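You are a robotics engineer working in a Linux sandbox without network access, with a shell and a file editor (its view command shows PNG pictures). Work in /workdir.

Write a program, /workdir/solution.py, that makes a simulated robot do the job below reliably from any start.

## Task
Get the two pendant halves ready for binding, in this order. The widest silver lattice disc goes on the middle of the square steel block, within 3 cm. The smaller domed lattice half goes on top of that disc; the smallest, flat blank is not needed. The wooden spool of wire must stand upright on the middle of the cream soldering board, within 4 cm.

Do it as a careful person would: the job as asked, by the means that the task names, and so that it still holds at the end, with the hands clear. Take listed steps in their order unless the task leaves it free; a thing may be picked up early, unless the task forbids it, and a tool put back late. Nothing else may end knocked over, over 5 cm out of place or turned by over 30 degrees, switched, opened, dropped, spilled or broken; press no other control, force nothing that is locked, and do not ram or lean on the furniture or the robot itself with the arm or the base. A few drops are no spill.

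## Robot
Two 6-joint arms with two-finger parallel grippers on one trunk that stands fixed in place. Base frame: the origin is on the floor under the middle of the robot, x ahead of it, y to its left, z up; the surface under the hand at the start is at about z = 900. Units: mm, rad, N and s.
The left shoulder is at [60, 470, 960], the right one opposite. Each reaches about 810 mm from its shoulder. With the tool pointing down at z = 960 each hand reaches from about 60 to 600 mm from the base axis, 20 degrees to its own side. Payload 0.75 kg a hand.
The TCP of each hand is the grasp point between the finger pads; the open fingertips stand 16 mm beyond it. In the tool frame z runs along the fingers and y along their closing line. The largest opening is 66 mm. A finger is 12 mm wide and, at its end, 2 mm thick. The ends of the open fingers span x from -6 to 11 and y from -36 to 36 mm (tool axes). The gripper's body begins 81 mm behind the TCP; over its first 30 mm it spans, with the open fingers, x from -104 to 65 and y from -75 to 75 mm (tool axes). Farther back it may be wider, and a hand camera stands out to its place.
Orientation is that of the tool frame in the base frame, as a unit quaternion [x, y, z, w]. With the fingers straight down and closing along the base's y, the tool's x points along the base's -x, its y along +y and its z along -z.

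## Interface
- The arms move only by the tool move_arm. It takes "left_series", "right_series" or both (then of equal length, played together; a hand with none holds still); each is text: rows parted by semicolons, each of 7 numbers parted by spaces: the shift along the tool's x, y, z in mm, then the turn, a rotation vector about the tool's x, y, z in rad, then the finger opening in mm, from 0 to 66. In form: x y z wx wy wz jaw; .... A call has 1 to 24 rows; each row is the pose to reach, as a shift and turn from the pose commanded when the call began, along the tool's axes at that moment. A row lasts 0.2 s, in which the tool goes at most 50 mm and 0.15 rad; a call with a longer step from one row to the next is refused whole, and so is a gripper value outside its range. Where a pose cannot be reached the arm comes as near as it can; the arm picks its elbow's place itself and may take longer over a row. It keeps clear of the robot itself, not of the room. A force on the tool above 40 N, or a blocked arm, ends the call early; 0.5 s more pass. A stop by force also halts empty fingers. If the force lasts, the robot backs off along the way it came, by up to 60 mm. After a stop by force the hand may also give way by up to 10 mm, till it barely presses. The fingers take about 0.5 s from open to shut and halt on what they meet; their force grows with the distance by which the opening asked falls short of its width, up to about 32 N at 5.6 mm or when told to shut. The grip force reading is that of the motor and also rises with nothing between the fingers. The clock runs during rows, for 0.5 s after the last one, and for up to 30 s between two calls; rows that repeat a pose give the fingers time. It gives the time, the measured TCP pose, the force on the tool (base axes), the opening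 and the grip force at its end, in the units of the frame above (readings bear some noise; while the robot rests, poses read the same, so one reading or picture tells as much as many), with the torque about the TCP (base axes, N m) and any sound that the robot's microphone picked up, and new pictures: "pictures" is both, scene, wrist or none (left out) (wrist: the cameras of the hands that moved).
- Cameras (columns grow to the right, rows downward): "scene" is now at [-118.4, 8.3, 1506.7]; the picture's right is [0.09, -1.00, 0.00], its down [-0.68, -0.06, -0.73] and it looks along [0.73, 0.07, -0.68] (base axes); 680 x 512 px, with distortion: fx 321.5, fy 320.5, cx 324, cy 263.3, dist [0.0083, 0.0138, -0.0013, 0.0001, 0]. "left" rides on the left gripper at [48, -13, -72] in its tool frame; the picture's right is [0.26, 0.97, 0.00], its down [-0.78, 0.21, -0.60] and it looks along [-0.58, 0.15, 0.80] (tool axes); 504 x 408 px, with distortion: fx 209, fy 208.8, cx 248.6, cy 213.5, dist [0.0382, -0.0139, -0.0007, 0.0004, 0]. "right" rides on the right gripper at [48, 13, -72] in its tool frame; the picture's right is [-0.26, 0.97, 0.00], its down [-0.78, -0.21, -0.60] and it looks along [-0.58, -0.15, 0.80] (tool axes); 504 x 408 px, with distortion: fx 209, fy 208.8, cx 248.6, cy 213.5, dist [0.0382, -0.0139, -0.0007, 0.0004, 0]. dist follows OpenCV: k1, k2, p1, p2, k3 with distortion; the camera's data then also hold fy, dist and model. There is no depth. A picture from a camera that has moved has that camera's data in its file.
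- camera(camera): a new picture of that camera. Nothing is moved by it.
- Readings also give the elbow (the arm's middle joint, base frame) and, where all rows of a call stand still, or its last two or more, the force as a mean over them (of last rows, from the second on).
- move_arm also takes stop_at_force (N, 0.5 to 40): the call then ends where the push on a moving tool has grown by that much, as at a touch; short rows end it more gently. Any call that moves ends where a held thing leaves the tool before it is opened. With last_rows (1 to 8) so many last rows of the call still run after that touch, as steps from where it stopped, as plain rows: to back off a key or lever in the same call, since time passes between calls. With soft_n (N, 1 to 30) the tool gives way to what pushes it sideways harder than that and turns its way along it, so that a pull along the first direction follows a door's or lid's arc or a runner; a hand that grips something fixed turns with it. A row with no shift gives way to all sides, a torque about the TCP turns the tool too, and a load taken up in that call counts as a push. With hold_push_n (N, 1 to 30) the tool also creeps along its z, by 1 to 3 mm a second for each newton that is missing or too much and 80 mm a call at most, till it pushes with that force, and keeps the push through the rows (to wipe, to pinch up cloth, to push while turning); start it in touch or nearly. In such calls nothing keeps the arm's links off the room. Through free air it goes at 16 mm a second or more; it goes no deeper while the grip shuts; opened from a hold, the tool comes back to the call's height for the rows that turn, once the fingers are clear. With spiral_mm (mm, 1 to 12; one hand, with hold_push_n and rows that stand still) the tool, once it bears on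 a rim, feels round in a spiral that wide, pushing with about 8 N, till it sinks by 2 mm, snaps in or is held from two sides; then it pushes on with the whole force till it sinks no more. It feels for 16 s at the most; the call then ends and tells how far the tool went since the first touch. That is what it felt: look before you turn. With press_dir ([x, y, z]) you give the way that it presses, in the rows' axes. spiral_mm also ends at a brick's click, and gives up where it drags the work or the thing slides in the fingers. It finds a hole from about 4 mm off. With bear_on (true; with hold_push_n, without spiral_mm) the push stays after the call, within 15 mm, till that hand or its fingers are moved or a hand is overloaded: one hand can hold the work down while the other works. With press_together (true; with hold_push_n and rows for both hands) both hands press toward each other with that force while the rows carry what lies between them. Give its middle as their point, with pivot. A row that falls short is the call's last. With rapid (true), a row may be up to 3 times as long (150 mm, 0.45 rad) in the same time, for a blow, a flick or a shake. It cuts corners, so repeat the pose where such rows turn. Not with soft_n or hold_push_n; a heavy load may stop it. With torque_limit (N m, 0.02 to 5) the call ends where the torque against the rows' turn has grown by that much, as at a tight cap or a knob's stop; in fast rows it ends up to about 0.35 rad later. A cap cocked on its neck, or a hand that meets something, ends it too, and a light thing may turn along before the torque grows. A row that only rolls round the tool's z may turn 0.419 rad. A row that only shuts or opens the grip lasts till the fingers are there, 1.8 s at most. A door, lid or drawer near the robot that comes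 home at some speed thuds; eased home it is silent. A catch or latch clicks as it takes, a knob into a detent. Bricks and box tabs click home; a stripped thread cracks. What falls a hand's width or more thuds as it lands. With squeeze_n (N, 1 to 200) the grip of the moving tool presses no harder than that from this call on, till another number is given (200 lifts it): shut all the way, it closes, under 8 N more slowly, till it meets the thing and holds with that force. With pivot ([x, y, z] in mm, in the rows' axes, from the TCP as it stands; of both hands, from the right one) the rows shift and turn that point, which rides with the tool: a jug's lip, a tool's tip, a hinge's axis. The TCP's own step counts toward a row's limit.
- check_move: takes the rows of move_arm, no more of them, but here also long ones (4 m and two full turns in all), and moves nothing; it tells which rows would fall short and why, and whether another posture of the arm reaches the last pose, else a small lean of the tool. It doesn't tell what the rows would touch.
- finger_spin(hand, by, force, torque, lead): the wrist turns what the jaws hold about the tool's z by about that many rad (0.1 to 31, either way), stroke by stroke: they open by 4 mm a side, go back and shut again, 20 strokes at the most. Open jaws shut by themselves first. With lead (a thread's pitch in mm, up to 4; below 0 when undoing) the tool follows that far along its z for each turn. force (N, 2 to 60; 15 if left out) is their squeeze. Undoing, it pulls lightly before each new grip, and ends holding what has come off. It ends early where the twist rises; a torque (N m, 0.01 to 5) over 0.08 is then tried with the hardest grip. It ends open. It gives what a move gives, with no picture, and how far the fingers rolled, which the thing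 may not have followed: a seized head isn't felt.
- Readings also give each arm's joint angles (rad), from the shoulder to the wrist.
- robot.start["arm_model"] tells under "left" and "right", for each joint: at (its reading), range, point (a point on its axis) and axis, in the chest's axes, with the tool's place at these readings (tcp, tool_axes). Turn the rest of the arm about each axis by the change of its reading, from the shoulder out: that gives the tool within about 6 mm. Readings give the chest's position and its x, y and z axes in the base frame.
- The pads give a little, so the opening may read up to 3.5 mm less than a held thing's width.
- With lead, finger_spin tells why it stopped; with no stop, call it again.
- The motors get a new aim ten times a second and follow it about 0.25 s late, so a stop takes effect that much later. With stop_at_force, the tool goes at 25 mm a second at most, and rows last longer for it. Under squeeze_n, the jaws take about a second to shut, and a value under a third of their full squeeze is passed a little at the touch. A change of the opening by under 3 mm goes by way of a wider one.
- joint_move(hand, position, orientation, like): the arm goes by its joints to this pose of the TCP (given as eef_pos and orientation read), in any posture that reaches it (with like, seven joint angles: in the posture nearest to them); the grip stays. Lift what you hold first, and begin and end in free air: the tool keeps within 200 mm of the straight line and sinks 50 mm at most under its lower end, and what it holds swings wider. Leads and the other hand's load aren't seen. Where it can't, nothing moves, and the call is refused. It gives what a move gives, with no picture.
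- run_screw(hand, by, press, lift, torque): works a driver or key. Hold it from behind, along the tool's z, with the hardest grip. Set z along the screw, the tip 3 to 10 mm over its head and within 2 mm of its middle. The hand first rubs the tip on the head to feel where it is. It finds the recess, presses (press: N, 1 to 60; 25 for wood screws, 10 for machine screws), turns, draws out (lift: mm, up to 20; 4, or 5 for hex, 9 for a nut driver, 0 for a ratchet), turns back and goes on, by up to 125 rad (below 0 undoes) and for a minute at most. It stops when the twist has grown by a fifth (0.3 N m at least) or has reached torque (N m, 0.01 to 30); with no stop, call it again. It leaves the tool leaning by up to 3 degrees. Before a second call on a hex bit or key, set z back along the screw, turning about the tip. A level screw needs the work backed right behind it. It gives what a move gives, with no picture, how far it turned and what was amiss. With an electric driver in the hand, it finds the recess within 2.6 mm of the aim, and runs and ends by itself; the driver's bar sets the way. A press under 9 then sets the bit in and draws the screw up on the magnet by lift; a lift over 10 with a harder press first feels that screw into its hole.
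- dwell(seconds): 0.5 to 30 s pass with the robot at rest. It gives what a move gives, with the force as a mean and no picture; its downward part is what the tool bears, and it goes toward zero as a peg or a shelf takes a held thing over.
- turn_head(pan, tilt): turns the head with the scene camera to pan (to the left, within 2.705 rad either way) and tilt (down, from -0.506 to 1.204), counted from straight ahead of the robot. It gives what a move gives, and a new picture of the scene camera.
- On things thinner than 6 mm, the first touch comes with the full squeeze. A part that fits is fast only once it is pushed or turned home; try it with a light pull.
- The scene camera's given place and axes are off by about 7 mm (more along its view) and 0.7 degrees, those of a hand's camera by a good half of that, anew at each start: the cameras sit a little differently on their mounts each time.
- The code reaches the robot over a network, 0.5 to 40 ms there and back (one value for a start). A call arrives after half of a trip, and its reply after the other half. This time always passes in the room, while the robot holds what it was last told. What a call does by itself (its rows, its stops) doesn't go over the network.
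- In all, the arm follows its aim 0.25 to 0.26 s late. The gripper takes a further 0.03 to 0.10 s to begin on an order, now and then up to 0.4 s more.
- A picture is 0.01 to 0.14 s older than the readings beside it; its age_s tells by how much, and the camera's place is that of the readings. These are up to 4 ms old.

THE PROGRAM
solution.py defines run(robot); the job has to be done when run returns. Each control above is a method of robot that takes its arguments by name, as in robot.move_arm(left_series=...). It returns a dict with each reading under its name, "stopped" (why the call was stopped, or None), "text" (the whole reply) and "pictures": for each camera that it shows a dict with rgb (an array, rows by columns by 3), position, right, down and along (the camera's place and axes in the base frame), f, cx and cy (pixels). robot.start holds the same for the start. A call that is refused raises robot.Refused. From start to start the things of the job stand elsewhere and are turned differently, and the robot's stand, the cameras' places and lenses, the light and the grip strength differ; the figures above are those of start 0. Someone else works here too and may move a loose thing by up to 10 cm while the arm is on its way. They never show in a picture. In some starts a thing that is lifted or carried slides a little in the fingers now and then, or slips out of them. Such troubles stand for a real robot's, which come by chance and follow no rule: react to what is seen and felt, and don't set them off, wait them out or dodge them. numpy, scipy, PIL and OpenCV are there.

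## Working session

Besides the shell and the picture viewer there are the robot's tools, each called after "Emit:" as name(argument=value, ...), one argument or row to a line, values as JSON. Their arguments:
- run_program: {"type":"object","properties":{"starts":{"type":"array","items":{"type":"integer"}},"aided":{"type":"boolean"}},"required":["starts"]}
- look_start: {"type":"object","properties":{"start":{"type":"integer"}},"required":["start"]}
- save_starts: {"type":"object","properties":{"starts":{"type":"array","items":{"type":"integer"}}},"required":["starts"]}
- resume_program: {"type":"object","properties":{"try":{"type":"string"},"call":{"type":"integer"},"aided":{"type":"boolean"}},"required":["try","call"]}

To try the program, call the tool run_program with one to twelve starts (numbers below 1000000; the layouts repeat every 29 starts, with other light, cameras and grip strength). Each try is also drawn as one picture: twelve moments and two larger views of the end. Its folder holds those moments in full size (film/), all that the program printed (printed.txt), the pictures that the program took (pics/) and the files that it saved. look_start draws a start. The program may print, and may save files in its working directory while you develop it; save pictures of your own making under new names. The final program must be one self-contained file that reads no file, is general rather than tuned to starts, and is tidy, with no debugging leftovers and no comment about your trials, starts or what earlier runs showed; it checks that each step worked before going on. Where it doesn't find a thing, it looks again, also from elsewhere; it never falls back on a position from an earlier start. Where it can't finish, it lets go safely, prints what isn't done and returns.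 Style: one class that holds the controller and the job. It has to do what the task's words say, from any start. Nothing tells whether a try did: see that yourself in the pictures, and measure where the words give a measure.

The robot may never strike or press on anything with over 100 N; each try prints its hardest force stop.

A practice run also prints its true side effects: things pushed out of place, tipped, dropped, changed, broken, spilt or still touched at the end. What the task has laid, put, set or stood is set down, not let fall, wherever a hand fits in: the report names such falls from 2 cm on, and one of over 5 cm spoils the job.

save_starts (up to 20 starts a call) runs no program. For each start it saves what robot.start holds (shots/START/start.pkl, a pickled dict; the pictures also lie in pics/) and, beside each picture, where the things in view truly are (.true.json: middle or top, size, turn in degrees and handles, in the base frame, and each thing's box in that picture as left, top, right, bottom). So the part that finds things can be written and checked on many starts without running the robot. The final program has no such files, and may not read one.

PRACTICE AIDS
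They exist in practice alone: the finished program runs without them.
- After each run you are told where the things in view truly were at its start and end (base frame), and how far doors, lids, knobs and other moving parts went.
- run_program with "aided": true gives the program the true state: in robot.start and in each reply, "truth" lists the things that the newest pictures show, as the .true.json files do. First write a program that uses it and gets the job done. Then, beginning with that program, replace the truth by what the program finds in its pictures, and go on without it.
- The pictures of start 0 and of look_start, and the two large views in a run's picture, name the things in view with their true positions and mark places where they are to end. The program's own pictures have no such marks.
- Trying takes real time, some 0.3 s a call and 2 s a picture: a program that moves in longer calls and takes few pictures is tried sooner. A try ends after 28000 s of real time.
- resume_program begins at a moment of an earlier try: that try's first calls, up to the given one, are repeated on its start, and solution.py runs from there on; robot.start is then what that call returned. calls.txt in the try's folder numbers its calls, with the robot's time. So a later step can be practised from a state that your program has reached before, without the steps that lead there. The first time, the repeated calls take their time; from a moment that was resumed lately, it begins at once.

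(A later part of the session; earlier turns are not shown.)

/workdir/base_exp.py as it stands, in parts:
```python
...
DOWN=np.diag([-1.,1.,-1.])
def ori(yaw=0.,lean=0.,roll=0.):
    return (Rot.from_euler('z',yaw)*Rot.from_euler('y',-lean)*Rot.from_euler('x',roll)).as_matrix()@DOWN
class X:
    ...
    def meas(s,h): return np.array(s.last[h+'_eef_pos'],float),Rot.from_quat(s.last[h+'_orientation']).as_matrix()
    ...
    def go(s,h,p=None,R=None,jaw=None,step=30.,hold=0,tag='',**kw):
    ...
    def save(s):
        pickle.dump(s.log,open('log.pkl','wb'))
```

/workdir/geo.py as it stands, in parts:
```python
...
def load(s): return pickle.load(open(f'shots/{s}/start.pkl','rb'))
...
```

View /workdir/runs/003_start0/film.png

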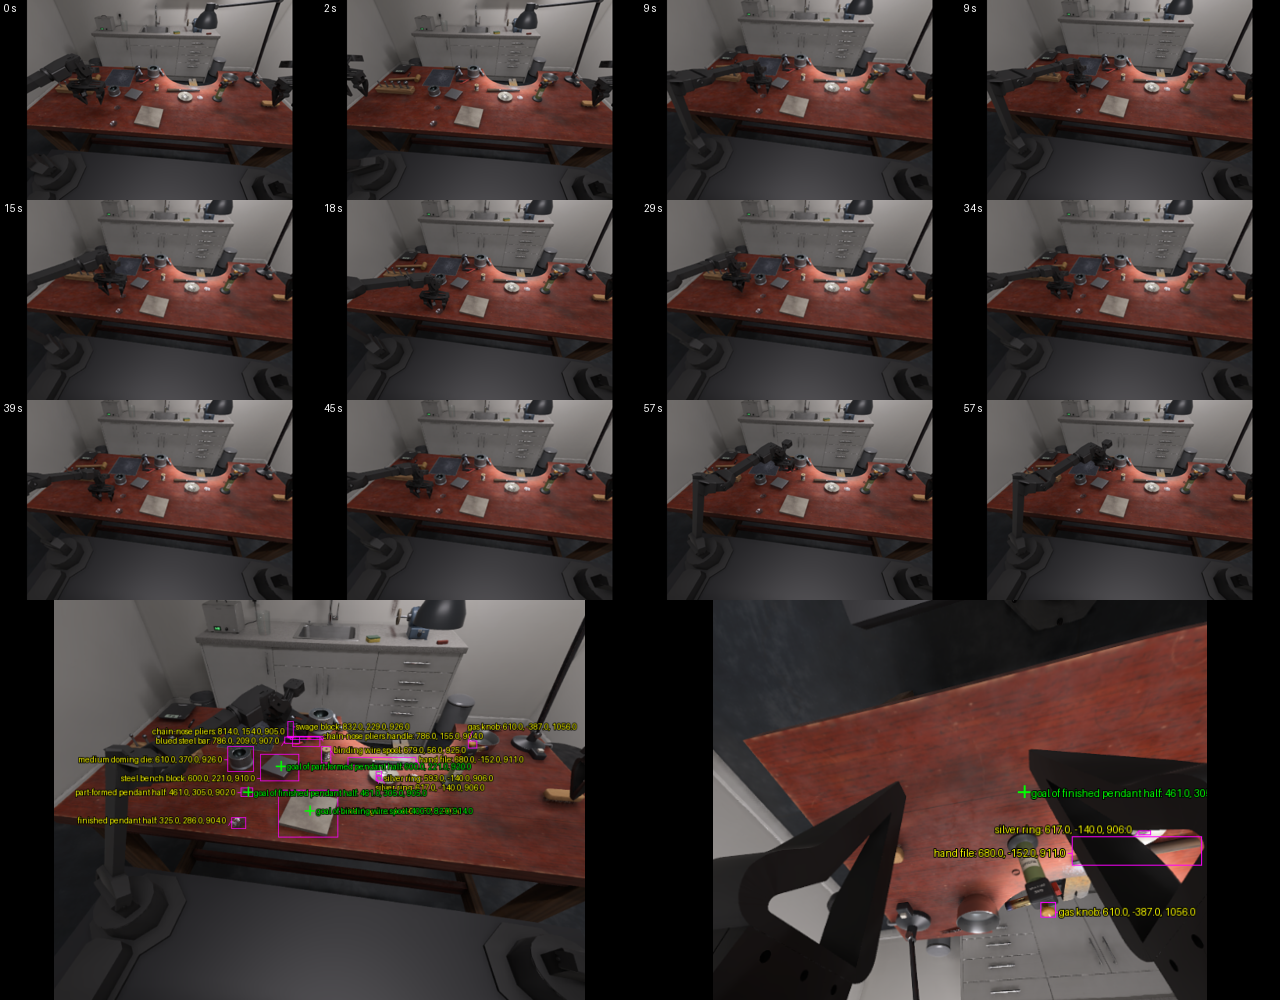

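```bash
cd /workdir; python3 -c "
import pickle
L=pickle.load(open('runs/003_start0/log.pkl','rb'))
for i in (41,42,47):
    print(i,[l for l in L[i][2]['text'].split('\n') if not l.startswith(('right','chest'))])
print(L[41][2].keys())
print(L[2][2].keys())
"
cat > sheet.py <<'E'
import pickle,sys,cv2,numpy as np
def sheet(ims,cols,out,scale=1.0,labels=None):
    ims=[cv2.resize(i,None,fx=scale,fy=scale,interpolation=cv2.INTER_AREA if scale<1 else cv2.INTER_CUBIC) if scale!=1 else i.copy() for i in ims]
    H=max(i.shape[0] for i in ims);W=max(i.shape[1] for i in ims)
    rows=(len(ims)+cols-1)//cols
    S=np.zeros((rows*H,cols*W,3),np.uint8)
    for k,i in enumerate(ims):
        if i.ndim==2: i=cv2.cvtColor(i,cv2.COLOR_GRAY2BGR)
        i=np.ascontiguousarray(i)
        if labels: cv2.putText(i,str(labels[k]),(3,14),0,0.45,(0,255,255),1)
        S[k//cols*H:k//cols*H+i.shape[0],k%cols*W:k%cols*W+i.shape[1]]=i
    cv2.imwrite(out,S)
E
python3 -c "
from sheet import *
L=pickle.load(open('runs/003_start0/log.pkl','rb'))
I=[4,5,6,11,12,13,8,21,34]
sheet([L[i][2]['pictures']['left']['rgb'][:,:,::-1] for i in I],3,'v/a.png',labels=I)
"
```

```text
41 ['time: 48.3', 'left_eef_pos: [545.5, 273.1, 1063.0]', 'left_orientation: [0.179, 0.984, -0.001, -0.001]', 'left_force: [-8.8, 3.1, -1.3]', 'left_torque: [-0.05, 0.02, -0.03]', 'left_finger_gap: 66.1', 'left_grip_force: 0.1', 'left_joint angles: [0.384, 0.813, 0.0, 0.271, 0.002, 2.059, 0.024]', 'left_elbow: [300.0, 373.0, 1123.0]', 'left hand out of reach, approached as far as the arm can: row 7 (row 7: the arm is stretched; short by 14.0 mm and 0.017 rad)', "left joints allow a turn about the tool's z of: [2.967, -2.967]", 'head pan, tilt: [0.148, 0.82]']
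42 ['time: 49.4', 'left_eef_pos: [546.9, 271.3, 983.7]', 'left_orientation: [0.18, 0.984, 0.003, -0.019]', 'left_force: [31.2, -11.4, 6.9]', 'left_torque: [0.08, 0.39, 0.04]', 'left_finger_gap: 66.1', 'left_grip_force: 0.0', 'left_joint angles: [0.386, 0.681, 0.0, 0.799, 0.003, 1.702, 0.024]', 'left_elbow: [278.1, 382.2, 1156.0]', "left joints allow a turn about the tool's z of: [2.967, -2.967]", 'head pan, tilt: [0.148, 0.82]']
47 ['time: 57.4', 'left_eef_pos: [577.1, 149.8, 1059.7]', 'left_orientation: [0.221, 0.932, -0.066, 0.281]', 'left_force: [-20.3, 11.3, -6.9]', 'left_torque: [0.3, 0.33, 0.06]', 'left_finger_gap: 66.1', 'left_grip_force: 0.1', 'left_joint angles: [0.574, 0.518, 0.0, 0.937, -0.068, 1.105, 0.12]', 'left_elbow: [227.9, 361.0, 1191.2]', "left joints allow a turn about the tool's z of: [3.142, -2.793]", 'head pan, tilt: [0.148, 0.82]']
dict_keys(['stopped', 'text', 'time', 'left_eef_pos', 'left_orientation', 'left_force', 'left_torque', 'left_finger_gap', 'left_grip_force', 'left_joint angles', 'left_elbow', 'left hand out of reach, approached as far as the arm can', 'right_eef_pos', 'right_orientation', 'right_force', 'right_torque', 'right_finger_gap', 'right_grip_force', 'right_joint angles', 'right_elbow', "left joints allow a turn about the tool's z of", 'chest position', 'chest axes', 'head pan, tilt', 'truth', 'pictures'])
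dict_keys(['stopped', 'text', 'time', 'left_eef_pos', 'left_orientation', 'left_force', 'left_torque', 'left_finger_gap', 'left_grip_force', 'left_joint angles', 'left_elbow', 'right_eef_pos', 'right_orientation', 'right_force', 'right_torque', 'right_finger_gap', 'right_grip_force', 'right_joint angles', 'right_elbow', 'chest position', 'chest axes', 'head pan, tilt', 'truth', 'pictures'])
```

View /workdir/v/a.png

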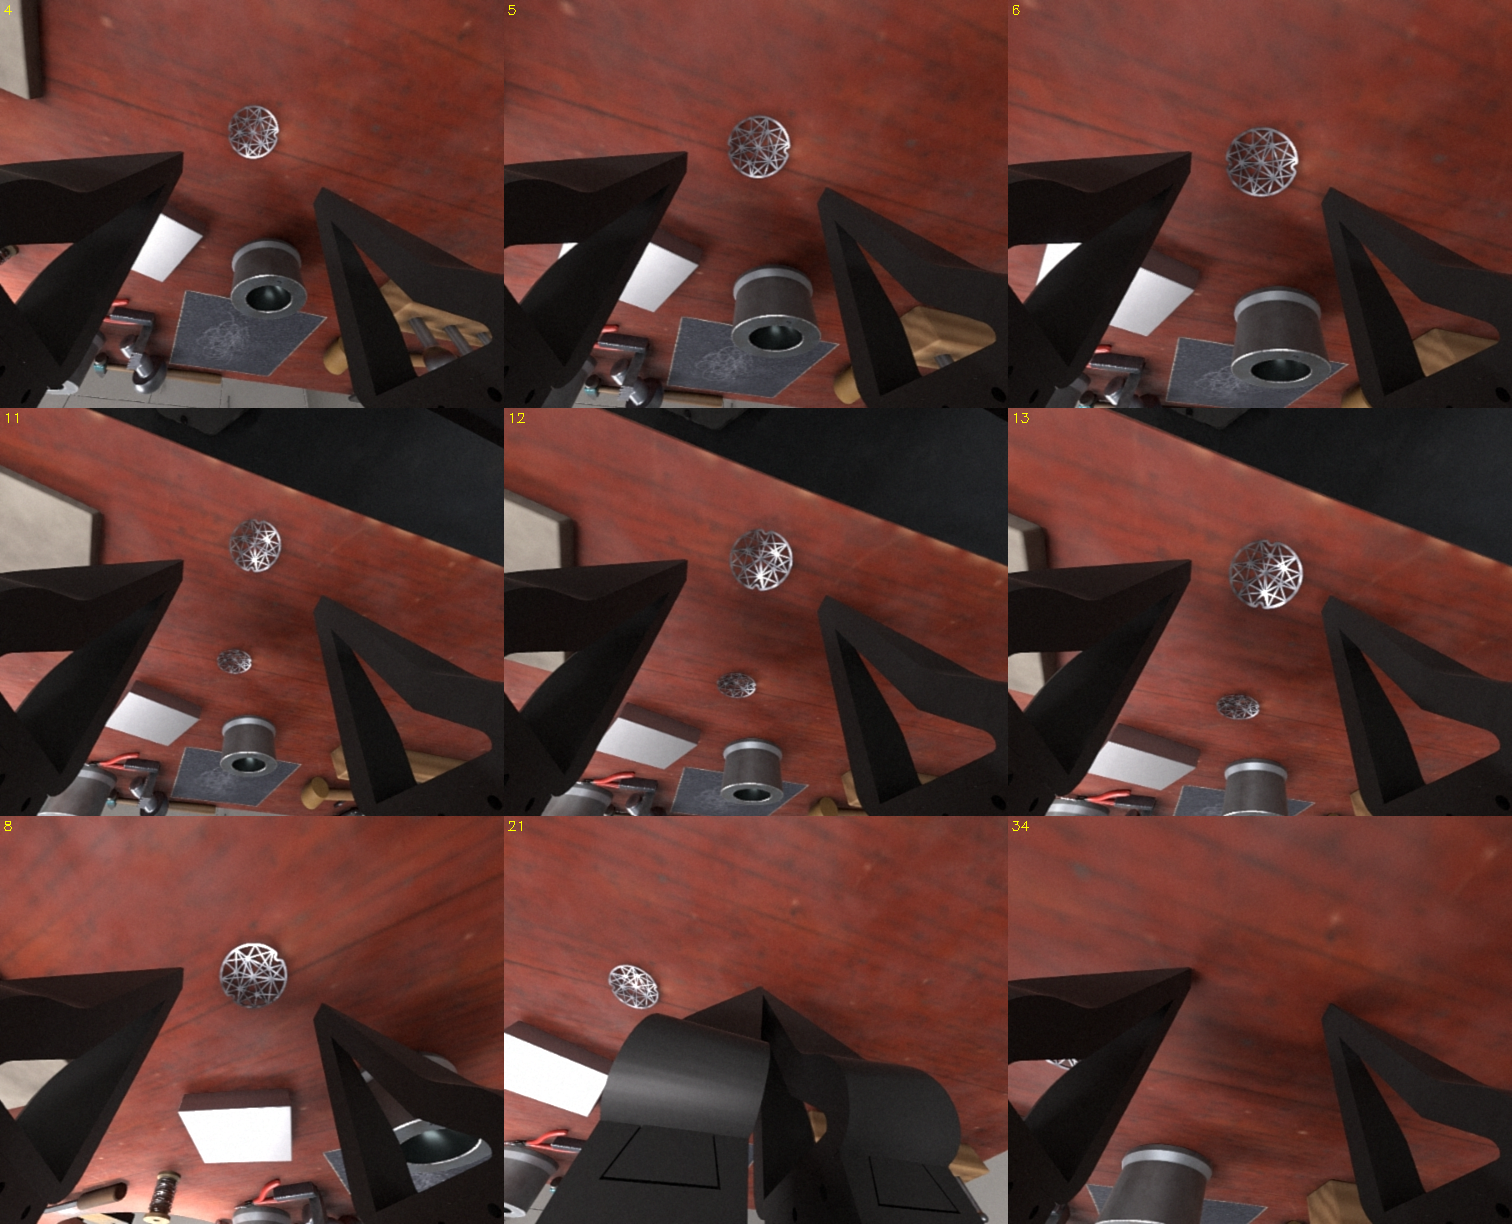

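```bash
cd /workdir; python3 -c "
from sheet import *
L=pickle.load(open('runs/003_start0/log.pkl','rb'))
def c(i,x,y,r=50,g=1): 
    im=L[i][2]['pictures']['left']['rgb'][y-r:y+r,x-r:x+r,::-1]
    return (255*(im/255.)**g).astype(np.uint8)
sheet([c(6,254,162),c(13,258,166),c(8,254,160),c(6,170,170,g=.5),c(6,330,210,g=.5),c(20,256,190,g=.5)],3,'v/a.png',scale=4.5)
"
```

```text
(no output)
```

View /workdir/v/a.png

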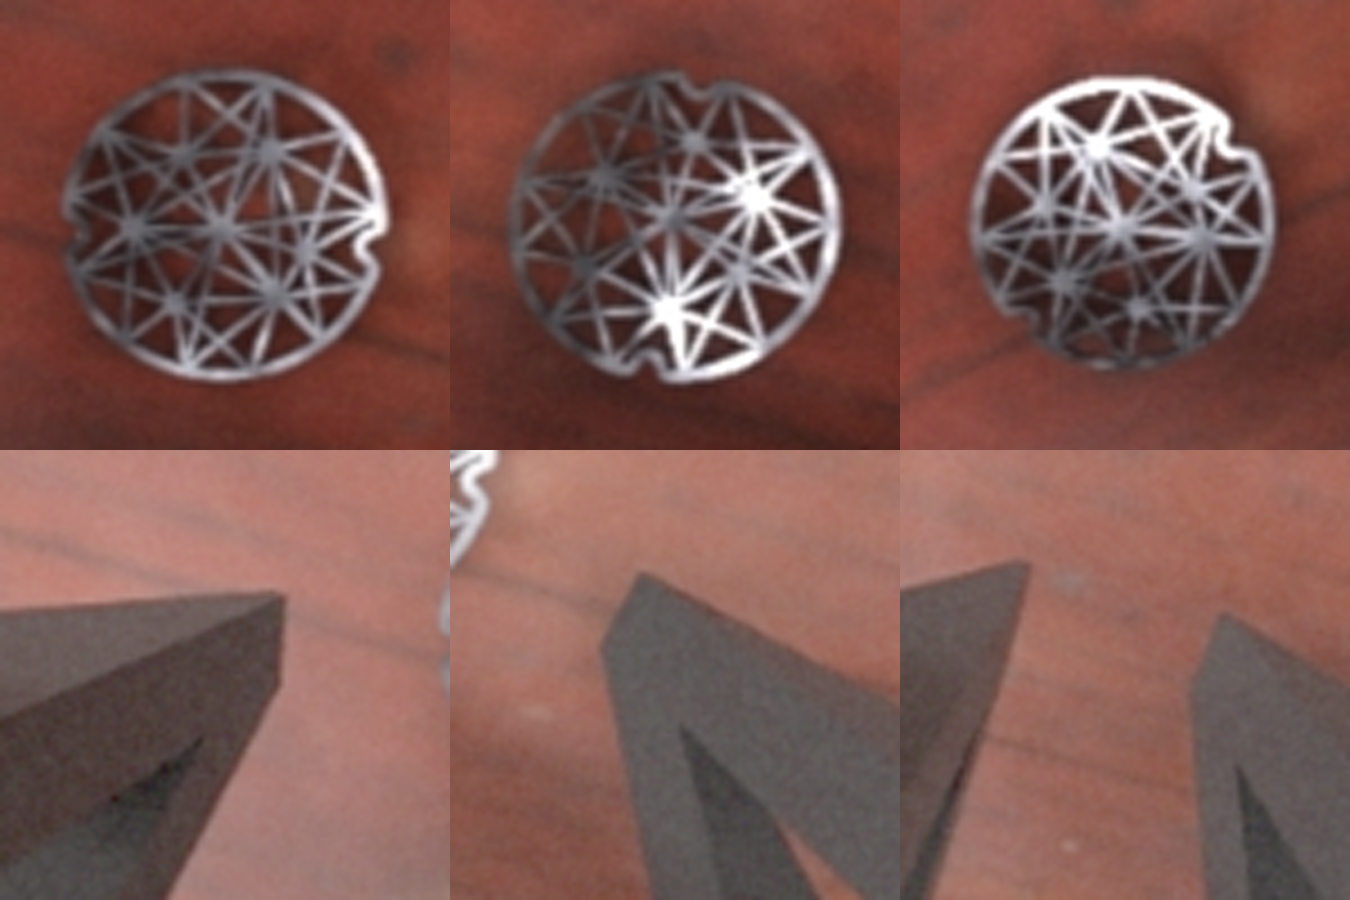

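```bash
cd /workdir; cat > vis.py <<'E'
import numpy as np, cv2
from scipy.spatial.transform import Rotation as Rot
TABLE=900.
class View:
    def __init__(s,p):
        s.rgb=np.asarray(p['rgb']).astype(np.float32)
        s.K=np.array([[p['f'],0,p['cx']],[0,p.get('fy',p['f']),p['cy']],[0,0,1.]])
        s.D=np.array(p.get('dist',np.zeros(5)),float)
        s.R=Rot.from_matrix(np.array([p['right'],p['down'],p['along']],float).T).as_matrix()
        s.C=np.array(p['position'],float)
    def project(s,X):
        c=(np.asarray(X,float)-s.C)@s.R
        z=np.maximum(c[...,2],1e-3); x=c[...,0]/z; y=c[...,1]/z
        r2=x*x+y*y; k1,k2,p1,p2,k3=s.D
        g=1+r2*(k1+r2*(k2+r2*k3))
        u=s.K[0,0]*(x*g+2*p1*x*y+p2*(r2+2*x*x))+s.K[0,2]
        v=s.K[1,1]*(y*g+p1*(r2+2*y*y)+2*p2*x*y)+s.K[1,2]
        return np.where((r2<3.2)[...,None],np.stack([u,v],-1),-1e4)
    def rays(s,uv):
        n=cv2.undistortPoints(np.asarray(uv,float).reshape(-1,1,2),s.K,s.D).reshape(-1,2)
        return np.c_[n,np.ones(len(n))]@s.R.T
    def on_plane(s,uv,z):
        d=s.rays(uv); return s.C+d*((z-s.C[2])/d[:,2:3])
    def sample(s,img,X):
        uv=s.project(X).astype(np.float32)
        return cv2.remap(img,uv[...,0],uv[...,1],cv2.INTER_LINEAR,borderMode=cv2.BORDER_CONSTANT,borderValue=0)
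def grid(c,half,res,z):
    a=np.arange(-half,half+1e-6,res)
    x,y=np.meshgrid(c[0]+a,c[1]+a,indexing='ij')
    return np.stack([x,y,np.full_like(x,z)],-1)
def blur(a,s): return cv2.GaussianBlur(a,(0,0),s)
def redness(rgb):
    return (rgb[...,0]-0.5*(rgb[...,1]+rgb[...,2]))/(rgb[...,0]+12)
def wood(v):
    b=blur(v.rgb,1.0)
    m=(redness(b)>0.22)&((b[...,1]-b[...,2])<0.45*(b[...,0]-b[...,1]))
    m=m.astype(np.uint8); m[[0,-1]]=0; m[:,[0,-1]]=0
    return cv2.erode(m,np.ones((7,7),np.uint8)).astype(np.float32)
def level(a,b,centre,verbose=False):
    """adjust a (all) and b (tilt) so that grain agrees"""
    ims=[np.dstack([np.log(v.rgb.sum(-1)+10),wood(v)]) for v in (a,b)]
    tot=np.zeros(8)
    for res,its in ((4,4),(2,4),(1,4)):
        X=grid(centre,150,res,TABLE)
        pre=[blur(i,0.45*res*209/(v.C[2]-TABLE)) for i,v in zip(ims,(a,b))]
        for it in range(its):
            o=[v.sample(i,X) for v,i in zip((a,b),pre)]
            m=((o[0][...,1]>0.98)&(o[1][...,1]>0.98)).astype(np.float32)
            f=[]
            for q in o:
                g=blur(q[...,0]*m,0.9)/(blur(m,0.9)+1e-6)-blur(q[...,0]*m,3.5)/(blur(m,3.5)+1e-6)
                f.append(g/np.sqrt(blur(g*g*m,10)/(blur(m,10)+1e-6)+1e-6))
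            k=cv2.erode(m,np.ones((3,3)))>0
            gx,gy=np.gradient((f[0]+f[1])/2,res)
            J=[]
            for v in (a,b):
                d=X[k]-v.C
                g=np.c_[gx[k],gy[k],-(gx[k]*d[:,0]+gy[k]*d[:,1])/d[:,2]]
                J.append((g,np.cross(d,g)))
            # common tilt about b.C, plus own turn and shift of a
            tilt=(np.cross(X[k]-b.C,J[0][0])-J[1][1])[:,:2]
            A=np.c_[tilt,J[0][1],J[0][0]]
            r=(f[0]-f[1])[k]
            sg=1.5*np.median(np.abs(r)); w=1/(1+(r/(2*sg))**2)/sg**2/12
            P=np.diag(1/np.array([.08,.08,.02,.02,.02,3,3,3])**2)
            H=(A*w[:,None]).T@A+P
            dx=np.linalg.solve(H,A.T@(w*r)-P@tot); tot+=dx
            T=Rot.from_rotvec([dx[0],dx[1],0]).as_matrix()
            a.R=T@Rot.from_rotvec(dx[2:5]).as_matrix()@a.R; a.C=b.C+T@(a.C+dx[5:]-b.C); b.R=T@b.R
            cc=np.corrcoef(f[0][k],f[1][k])[0,1]
            if verbose: print(res,it,k.sum(),round(cc,3),np.degrees(tot[:5]).round(2),tot[5:].round(1))
    return tot,np.sqrt(np.diag(np.linalg.inv(H))),cc,f,m
E
cat > t2.py <<'E'
from vis import *; from sheet import *; import time
np.set_printoptions(precision=2,suppress=True,linewidth=200)
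L=pickle.load(open('runs/003_start0/log.pkl','rb'))
V=lambda i:View(L[i][2]['pictures']['left'])
for i,j in [(3,4),(4,5),(5,6),(4,6),(3,5),(6,8),(10,11),(11,12),(12,13),(11,13),(22,23),(22,24),(22,28),(22,32),(24,32),(41,42),(44,45)]:
    a,b=V(i),V(j); t=time.time()
    tot,sd,cc,f,m=level(a,b,b.C[:2],verbose=(i,j)==(4,5))
    print(i,j,'tilt',np.degrees(tot[:2]),'+-',np.degrees(sd[:2]),'rel',np.degrees(tot[2:5]),tot[5:],round(cc,2),round(time.time()-t,2))
    if (i,j)==(4,5): sheet([np.clip(128+50*q*m,0,255).astype(np.uint8) for q in f],2,'v/a.png',2)
# finger tips
v=V(6); r=L[6][2]; Rt=Rot.from_quat(r['left_orientation']).as_matrix(); p=np.array(r['left_eef_pos'])
C=Rt.T@(v.C-p); print(C)
for uv in ([[183,151.5],[322,186.7]],[[181.7,171.5],[313,203]]):
    d=v.rays(uv)@Rt
    s=np.linalg.lstsq(np.c_[-d[0],d[1]],[0,66.1,0],rcond=None)[0]
    print(C+d[0]*s[0],C+d[1]*s[1])
E
python3 t2.py
```

```text
3 4 tilt [-0.98  2.64] +- [1.09 1.17] rel [-0.08  0.64 -0.1 ] [-0.43  3.41 -2.99] 0.81 0.33
4 0 1647 0.811 [ 0.52  2.12 -0.1  -0.13 -0.39] [-0.8 -0.   0. ]
4 1 1609 0.803 [ 0.68  1.84 -0.17 -0.06 -0.53] [-0.8 -0.1  0.5]
4 2 1605 0.824 [ 0.46  2.   -0.18 -0.05 -0.58] [-0.8 -0.2  0.6]
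4 3 1605 0.802 [ 0.51  1.83 -0.19 -0.04 -0.6 ] [-0.8 -0.2  0.8]
2 0 7563 0.824 [-1.47  2.13 -0.07 -0.15 -0.24] [-0.8 -0.7 -0.5]
2 1 7631 0.841 [-1.65  2.09  0.03 -0.23 -0.16] [-1.  -0.9 -0.8]
2 2 7636 0.84 [-1.68  2.22  0.03 -0.22 -0.15] [-0.9 -0.9 -0.9]
2 3 7623 0.844 [-1.72  2.28  0.05 -0.22 -0.14] [-0.9 -0.9 -0.9]
1 0 32772 0.798 [-1.25  1.67  0.13 -0.07 -0.12] [-0.4 -1.2 -0.7]
1 1 32807 0.803 [-1.28  1.19  0.08 -0.06 -0.12] [-0.4 -1.  -0.6]
1 2 32925 0.804 [-0.9   0.88  0.17 -0.06 -0.12] [-0.4 -1.3 -0.6]
1 3 32884 0.803 [-1.11  0.34  0.11 -0.17 -0.12] [-0.7 -1.1 -0.6]
4 5 tilt [-1.11  0.34] +- [2.24 2.27] rel [ 0.11 -0.17 -0.12] [-0.74 -1.07 -0.57] 0.8 0.26
5 6 tilt [-1.62  1.9 ] +- [2.62 2.7 ] rel [-0.1   0.1  -0.04] [-0.4   0.01 -1.04] 0.73 0.28
4 6 tilt [-1.51  0.99] +- [1.27 1.27] rel [-0.13  0.24 -0.17] [-0.11 -0.68 -1.81] 0.72 0.25
3 5 tilt [-0.43  1.42] +- [0.89 0.86] rel [ 0.51  0.71 -0.21] [-0.44  0.24 -3.56] 0.77 0.26
6 8 tilt [1.09 0.37] +- [0.45 0.45] rel [-0.64  0.13 -0.79] [1.37 2.64 2.97] 0.62 0.23
10 11 tilt [-0.33  0.4 ] +- [1.24 1.27] rel [-0.13 -0.27 -0.19] [ 2.13  0.31 -5.65] 0.75 0.24
11 12 tilt [ 1.43 -0.05] +- [1.99 2.21] rel [ 0.53 -0.26 -0.05] [-1.37 -2.11 -0.74] 0.71 0.24
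12 13 tilt [ 2.63 -6.81] +- [1.33 1.84] rel [ 0.79 -1.27  0.03] [-3.15 -2.24 -2.08] 0.65 0.24
11 13 tilt [ 0.88 -3.77] +- [0.76 1.1 ] rel [ 0.86 -1.63 -0.15] [-5.6  -3.39 -2.9 ] 0.69 0.24
22 23 tilt [ 0.82 -2.49] +- [1.07 1.29] rel [ 0.51 -1.06 -0.1 ] [-3.21 -2.01 -6.2 ] 0.78 0.26
22 24 tilt [-0.81  0.13] +- [1.51 1.53] rel [ 0.03 -0.12 -0.09] [-0.64 -0.9  -1.93] 0.76 0.27
22 28 tilt [-0.12 -0.96] +- [0.94 1.05] rel [ 0.43 -0.76 -0.14] [-2.94 -2.28 -1.83] 0.65 0.27
22 32 tilt [-0.52  0.18] +- [0.85 0.88] rel [ 0.07 -0.36 -0.16] [-1.64 -1.28 -2.98] 0.65 0.27
24 32 tilt [ 0.64 -5.22] +- [1.46 1.45] rel [ 0.58 -1.64 -0.04] [-3.51 -1.32 -1.2 ] 0.64 0.27
41 42 tilt [-1.2   1.55] +- [1.11 1.13] rel [-0.03  0.4  -0.38] [ 0.55 -0.09 -4.43] 0.85 0.24
44 45 tilt [0.5  0.22] +- [1.72 1.65] rel [ 0.4  -0.38 -0.06] [ 0.81  0.97 -3.21] 0.85 0.22
[ 49.05 -12.78 -71.65]
[  9.99 -32.02  17.55] [ 9.59 34.08 17.37]
[  0.17 -32.    17.8 ] [-0.29 34.1  17.54]
```

View /workdir/v/a.png

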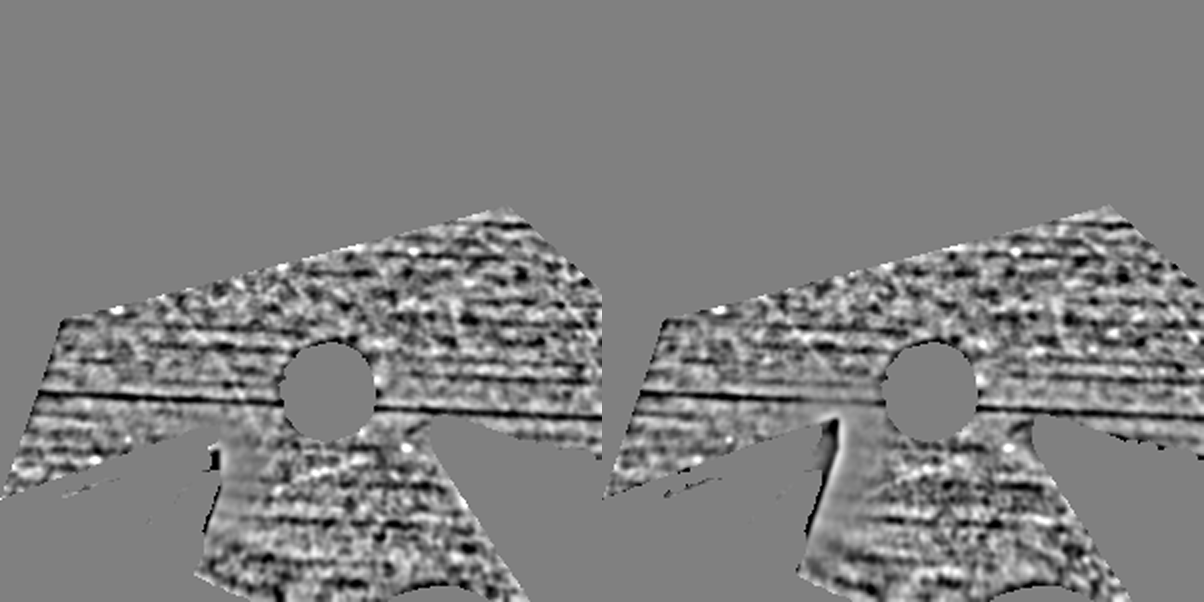

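```bash
cd /workdir; cat >> vis.py <<'E'
def silver(rgb):
    return (0.5*(rgb[...,1]+rgb[...,2])+2)/(rgb[...,0]+4)
def find_disc(v,guess,half=60,z=TABLE+1):
    res=1.0
    X=grid(guess,half+30,res,z); S=v.sample(silver(blur(v.rgb,0.6)),X)
    best=None
    a=np.arange(-30,31)*res; rr=np.hypot(*np.meshgrid(a,a))
    for R in np.arange(17,24.1,0.5):
        k=np.exp(-(rr-R+0.8)**2/1.0); k/=k.sum()
        o=np.exp(-(rr-R-2)**2/2.0); o/=o.sum()
        m=cv2.filter2D(S,-1,(k-o).astype(np.float32))[30:-30,30:-30]
        i=np.unravel_index(m.argmax(),m.shape)
        if best is None or m[i]>best[0]: best=(m[i],X[i[0]+30,i[1]+30,:2].copy(),R)
    sc,c,R=best
    th=np.linspace(0,2*np.pi,90,endpoint=False); u=np.c_[np.cos(th),np.sin(th)]
    img=silver(blur(v.rgb,0.6))
    for it in range(2):
        r=R+np.arange(-2.5,2.51,0.1)
        P=np.dstack([c+u[:,None]*r[None,:,None],np.full((90,len(r)),z)])
        g=-np.gradient(cv2.GaussianBlur(v.sample(img,P),(0,0),2.5,sigmaY=0.7),axis=1)
        e=r[g.argmax(1)]; w=np.ones(90); A=np.c_[u,np.ones(90)]
        for k in range(8):
            s=np.linalg.lstsq(A*w[:,None],e*w,rcond=None)[0]; d=e-A@s; w=1/(1+(d/0.4)**2)
        c=c+s[:2]; R=s[2]
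    return np.r_[c,z],R,sc,np.median(np.abs(d))
E
cat > t3.py <<'E'
from vis import *; from sheet import *; import time
np.set_printoptions(precision=2,suppress=True,linewidth=200)
L=pickle.load(open('runs/003_start0/log.pkl','rb'))
V=lambda i:View(L[i][2]['pictures']['left'])
for i in (3,4,5,6,8,10,11,12,13,15):
    v=V(i); g=[461,305] if i<10 else [325,286]
    c,R,sc,d=find_disc(v,g)
    print(i,c,round(R,2),round(sc,2),round(d,2),v.C+(c-v.C)*20.5/R)
E
python3 t3.py
cat base_exp.py vis.py > solution.py; cat >> solution.py <<'E'
def settle(x,h,p,R,tol=1.0,n=5,axes=(1,1,1)):
    for k in range(n):
        e=(p-x.meas(h)[0])*axes
        if np.abs(e).max()<tol: break
        x.go(h,x.cmd[h][0]+e,tag='  fix')
def run(robot):
    x=X(robot); h='left'
    try:
        x.go(h,[400,330,1000],ori(),tag='go')
        for k in range(3): x.go(h,tag='wait',hold=5)
        x.go(h,[400,330,1030],ori(),tag='go')
        for k in range(3): x.go(h,tag='wait',hold=5)
        for name,lean,roll,sq in [('part-formed pendant half',0,0,15),('part-formed pendant half',0.75,0,15),('part-formed pendant half',0.75,0.06,15),('part-formed pendant half',0.75,-0.06,15),('finished pendant half',0.0,0,15),('finished pendant half',0.75,0,15),('finished pendant half',0.75,0.06,15)]:
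            print('=====',name,lean,roll)
            c=np.array(x.T[name]['centre']); c[2]=900
            yaw=np.arctan2(c[1]-470,c[0]-60)
            R=(Rot.from_euler('z',yaw)*Rot.from_euler('x',roll)*Rot.from_euler('y',-lean)).as_matrix()@DOWN
            tip=np.array([9.8 if lean else 5,1,17.5])
            x.go(h,c+[0,0,70]-R@tip,R,tag='above',jaw=66)
            for up in (35,15,6):
                pm,Rm=x.meas(h)
                r=x.go(h,x.cmd[h][0]+(c+[0,0,up]-Rm@tip-pm),tag='hover',pictures='wrist')
                v=View(r['pictures'][h]); d,Rd,sc,e=find_disc(v,c,25)
                c=v.C+(d-v.C)*20.5/Rd-[0,0,1]
                pm,Rm=x.meas(h); print('   disc',c,Rd,sc,e,'tip',pm+Rm@tip)
            for k in range(10):
                pm,Rm=x.meas(h); e=c-(pm+Rm@tip); e[2]=-3
                r=x.go(h,x.cmd[h][0]+e*[.7,.7,1],tag='down')
                pn,Rm=x.meas(h); print('   tip',pn+Rm@tip)
                if pn[2]>pm[2]-1.2 and r[h+'_force'][2]>10: break
            x.go(h,tag='pre',pictures='wrist')
            x.go(h,jaw=0,hold=3,tag='close',squeeze_n=sq,pictures='wrist'); print(x.T[name])
            p0=x.cmd[h][0].copy()
            x.go(h,p0+[0,0,50],step=10,tag='lift',pictures='both'); print(x.T[name])
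            x.go(h,p0+[0,0,2],step=8,tag='lower'); 
            x.go(h,jaw=60,hold=2,tag='open')
            x.go(h,p0+[0,0,70],step=20,tag='lift',pictures='wrist'); print(x.T[name])
    finally:
        x.save()
E
```

```text
3 [464.53 305.38 901.  ] 21.29 0.27 0.1 [462.57 304.97 909.59]
4 [461.05 308.15 901.  ] 20.97 0.31 0.1 [459.97 307.8  904.95]
5 [461.   307.39 901.  ] 20.92 0.34 0.08 [460.05 307.08 903.77]
6 [460.38 307.02 901.  ] 20.84 0.34 0.08 [459.59 306.78 902.85]
8 [462.29 306.84 901.  ] 21.15 0.3 0.1 [460.93 307.58 904.85]
10 [324.1  290.41 901.  ] 21.71 0.23 0.12 [321.76 289.16 913.56]
11 [326.91 289.41 901.  ] 21.34 0.26 0.11 [324.92 288.67 907.87]
12 [326.82 288.85 901.  ] 21.42 0.29 0.11 [324.66 288.09 906.9 ]
13 [326.63 288.48 901.  ] 21.42 0.29 0.1 [324.49 287.73 905.8 ]
15 [328.37 287.07 901.  ] 21.76 0.27 0.09 [325.67 288.44 908.26]
```

Emit:
run_program(
  starts=[0],
  aided=true,
)

```text
start 0: the program ran to its end; ended at 136 s after 110 calls; force stops 0; side effects: none; picture: runs/004_start0/film.png
truly, at the start (base frame, mm): part-formed pendant half middle [461.0, 305.0, 902.0], turned 46.0 degrees; steel bench block top [600.0, 221.0, 920.0], turned 63.0 degrees; finished pendant half middle [325.0, 286.0, 904.0], turned 131.0 degrees; binding wire spool middle [679.0, 56.0, 925.0], turned -179.0 degrees; soldering board top [400.0, 82.0, 914.0], turned -11.0 degrees; soldering board middle [400.0, 82.0, 907.0], turned -9.0 degrees; gas knob middle [610.0, -387.0, 1056.0], turned to 0.0 degrees (shut 0.0, open 90.0); spark button middle [601.0, -361.0, 1025.0], slid to -0.0 (shut 0.0, open 5.0); medium doming die middle [610.0, 370.0, 926.0], turned -90.0 degrees; steel bench block middle [600.0, 221.0, 910.0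], turned 69.0 degrees; butane torch middle [616.0, -403.0, 972.0], turned -70.0 degrees; medium ball punch middle [610.0, 566.0, 955.0], turned -90.0 degrees; nail brush middle [562.0, -700.0, 917.0], turned -90.0 degrees
truly, at the end (base frame, mm): part-formed pendant half middle [454.0, 285.0, 902.0], turned 33.0 degrees; steel bench block top [600.0, 221.0, 920.0], turned 63.0 degrees; finished pendant half middle [323.0, 286.0, 904.0], turned 136.0 degrees; binding wire spool middle [679.0, 56.0, 925.0], turned -179.0 degrees; soldering board top [400.0, 82.0, 914.0], turned -11.0 degrees; soldering board middle [400.0, 82.0, 907.0], turned -9.0 degrees; steel bench block middle [600.0, 221.0, 910.0], turned 69.0 degrees; medium doming die middle [610.0, 370.0, 926.0], turned -90.0 degrees; gas knob middle [610.0, -387.0, 1056.0], turned to 0.0 degrees (shut 0.0, open 90.0); spark button middle [601.0, -361.0, 1025.0], slid to -0.0 (shut 0.0, open 5.0); butane torch middle [616.0, -403.0, 972.0], turned -70.0 degrees; medium ball punch middle [610.0, 566.0, 955.0], turned -90.0 degrees; nail brush middle [562.0, -700.0, 917.0], turned -90.0 degrees; small ball punch middle [610.0, 618.0, 953.0], turned -90.0 degrees
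truly, parts that move: gas knob turns from 0 (shut) to 90 (open) degrees: 0 at the start, 0 to 0 on the way, 0 at the end; spark button slides from 0 (shut) to 5 (open) mm: -0 at the start, -0 to -0 on the way, -0 at the end; chain-nose pliers handle turns from 0 (shut) to 28 (open) degrees: 0 at the start, 0 to 0 on the way, 0 at the end
9 286.3 921.2] err [2.5 1.2 5. ] rot [-0.3 -0.8  0.4] F [-0.3, -2.3, 6.1] [0.35, 0.17, 0.27] gap 66.1 0.0 None
   tip [321.8 286.5 906.9]
99 down left t 121.5 cmd [313.6 285.5 918.2] err [3.  0.5 5.4] rot [-0.2 -0.8  0.4] F [-1.1, -2.3, 4.3] [0.37, 0.18, 0.3] gap 66.1 0.1 None
   tip [322.  285.  904.3]
100 down left t 122.3 cmd [313.1 285.7 915.2] err [2.6 0.7 5.3] rot [-0.4 -0.9  0.4] F [-0.1, -2.1, 4.6] [0.36, 0.13, 0.32] gap 66.1 0.0 None
   tip [321.2 285.4 901.2]
101 down left t 123.0 cmd [313.2 285.6 912.2] err [ 3.2 -0.2  7. ] rot [-0.6 -1.3  0.4] F [-1.3, -3.5, 1.9] [0.36, 0.15, 0.35] gap 65.8 0.0 None
   tip [322.  284.3 899.9]
102 down left t 123.7 cmd [312.8 286.3 909.2] err [ 3.6 -1.1  9.8] rot [-0.9 -1.4  0.3] F [-8.1, 0.7, 9.1] [0.15, 0.31, 0.07] gap 65.5 0.2 None
   tip [322.  284.  899.8]
103 down left t 124.4 cmd [312.3 287.2 906.2] err [ 4.  -2.1 12.6] rot [-1.3 -1.8  0.4] F [-12.3, 2.1, 8.2] [0.02, 0.29, -0.08] gap 65.5 0.1 None
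   tip [322.1 283.7 899.6]
104 down left t 125.2 cmd [311.8 288.3 903.2] err [ 4.5 -3.1 15.4] rot [-1.8 -1.9  0.4] F [-11.3, 3.2, 10.7] [-0.14, 0.43, -0.06] gap 65.5 0.1 None
   tip [322.1 283.7 899.4]
105 pre left t 125.9 cmd [311.8 288.3 903.2] err [ 4.5 -3.2 15.3] rot [-1.8 -1.9  0.5] F [-10.5, 4.7, 10.7] [-0.26, 0.46, -0.15] gap 65.5 0.0 None
106 close left t 129.2 cmd [311.8 288.3 903.2] err [ 1.3 -9.6 14.5] rot [-2.6 -1.5 -0.7] F [-7.2, -4.3, 6.7] [-0.51, 0.16, -0.16] gap 39.5 15.5 None
{'name': 'finished pendant half', 'centre': [320.0, 278.0, 904.0], 'size': [41.0, 41.0, 8.0], 'yaw': 135.0, 'tilt': 0, 'foot_top_z': [900.0, 908.0]}
107 lift left t 131.0 cmd [311.8 288.3 953.2] err [-3.2  2.  -7.5] rot [ 0.7  0.6 -0.1] F [2.4, -0.8, -11.2] [-0.26, -0.28, -0.18] gap 39.5 15.2 None
{'name': 'finished pendant half', 'centre': [314.0, 290.0, 931.0], 'size': [41.0, 41.0, 8.0], 'yaw': 136.0, 'tilt': 4, 'foot_top_z': [925.0, 937.0]}
108 lower left t 132.9 cmd [311.8 288.3 905.2] err [ 4.9 -1.8 13.1] rot [-1.8 -1.4  0.6] F [-5.8, -1.9, 8.0] [0.14, 0.16, 0.19] gap 39.5 15.3 None
109 open left t 134.2 cmd [311.8 288.3 905.2] err [ 8.6  3.4 13.5] rot [-1.3 -2.   1.2] F [-0.8, 6.3, 10.5] [-0.3, 0.41, -0.23] gap 57.7 0.1 None
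110 lift left t 135.6 cmd [311.8 288.3 973.2] err [-1.4  1.5 -6.7] rot [ 0.7  0.6 -0.1] F [2.6, -0.9, -10.6] [-0.23, -0.31, -0.11] gap 59.5 0.1 None
{'name': 'finished pendant half', 'centre': [323.0, 286.0, 904.0], 'size': [41.0, 41.0, 8.0], 'yaw': 136.0, 'tilt': 0, 'foot_top_z': [900.0, 908.0]}
```

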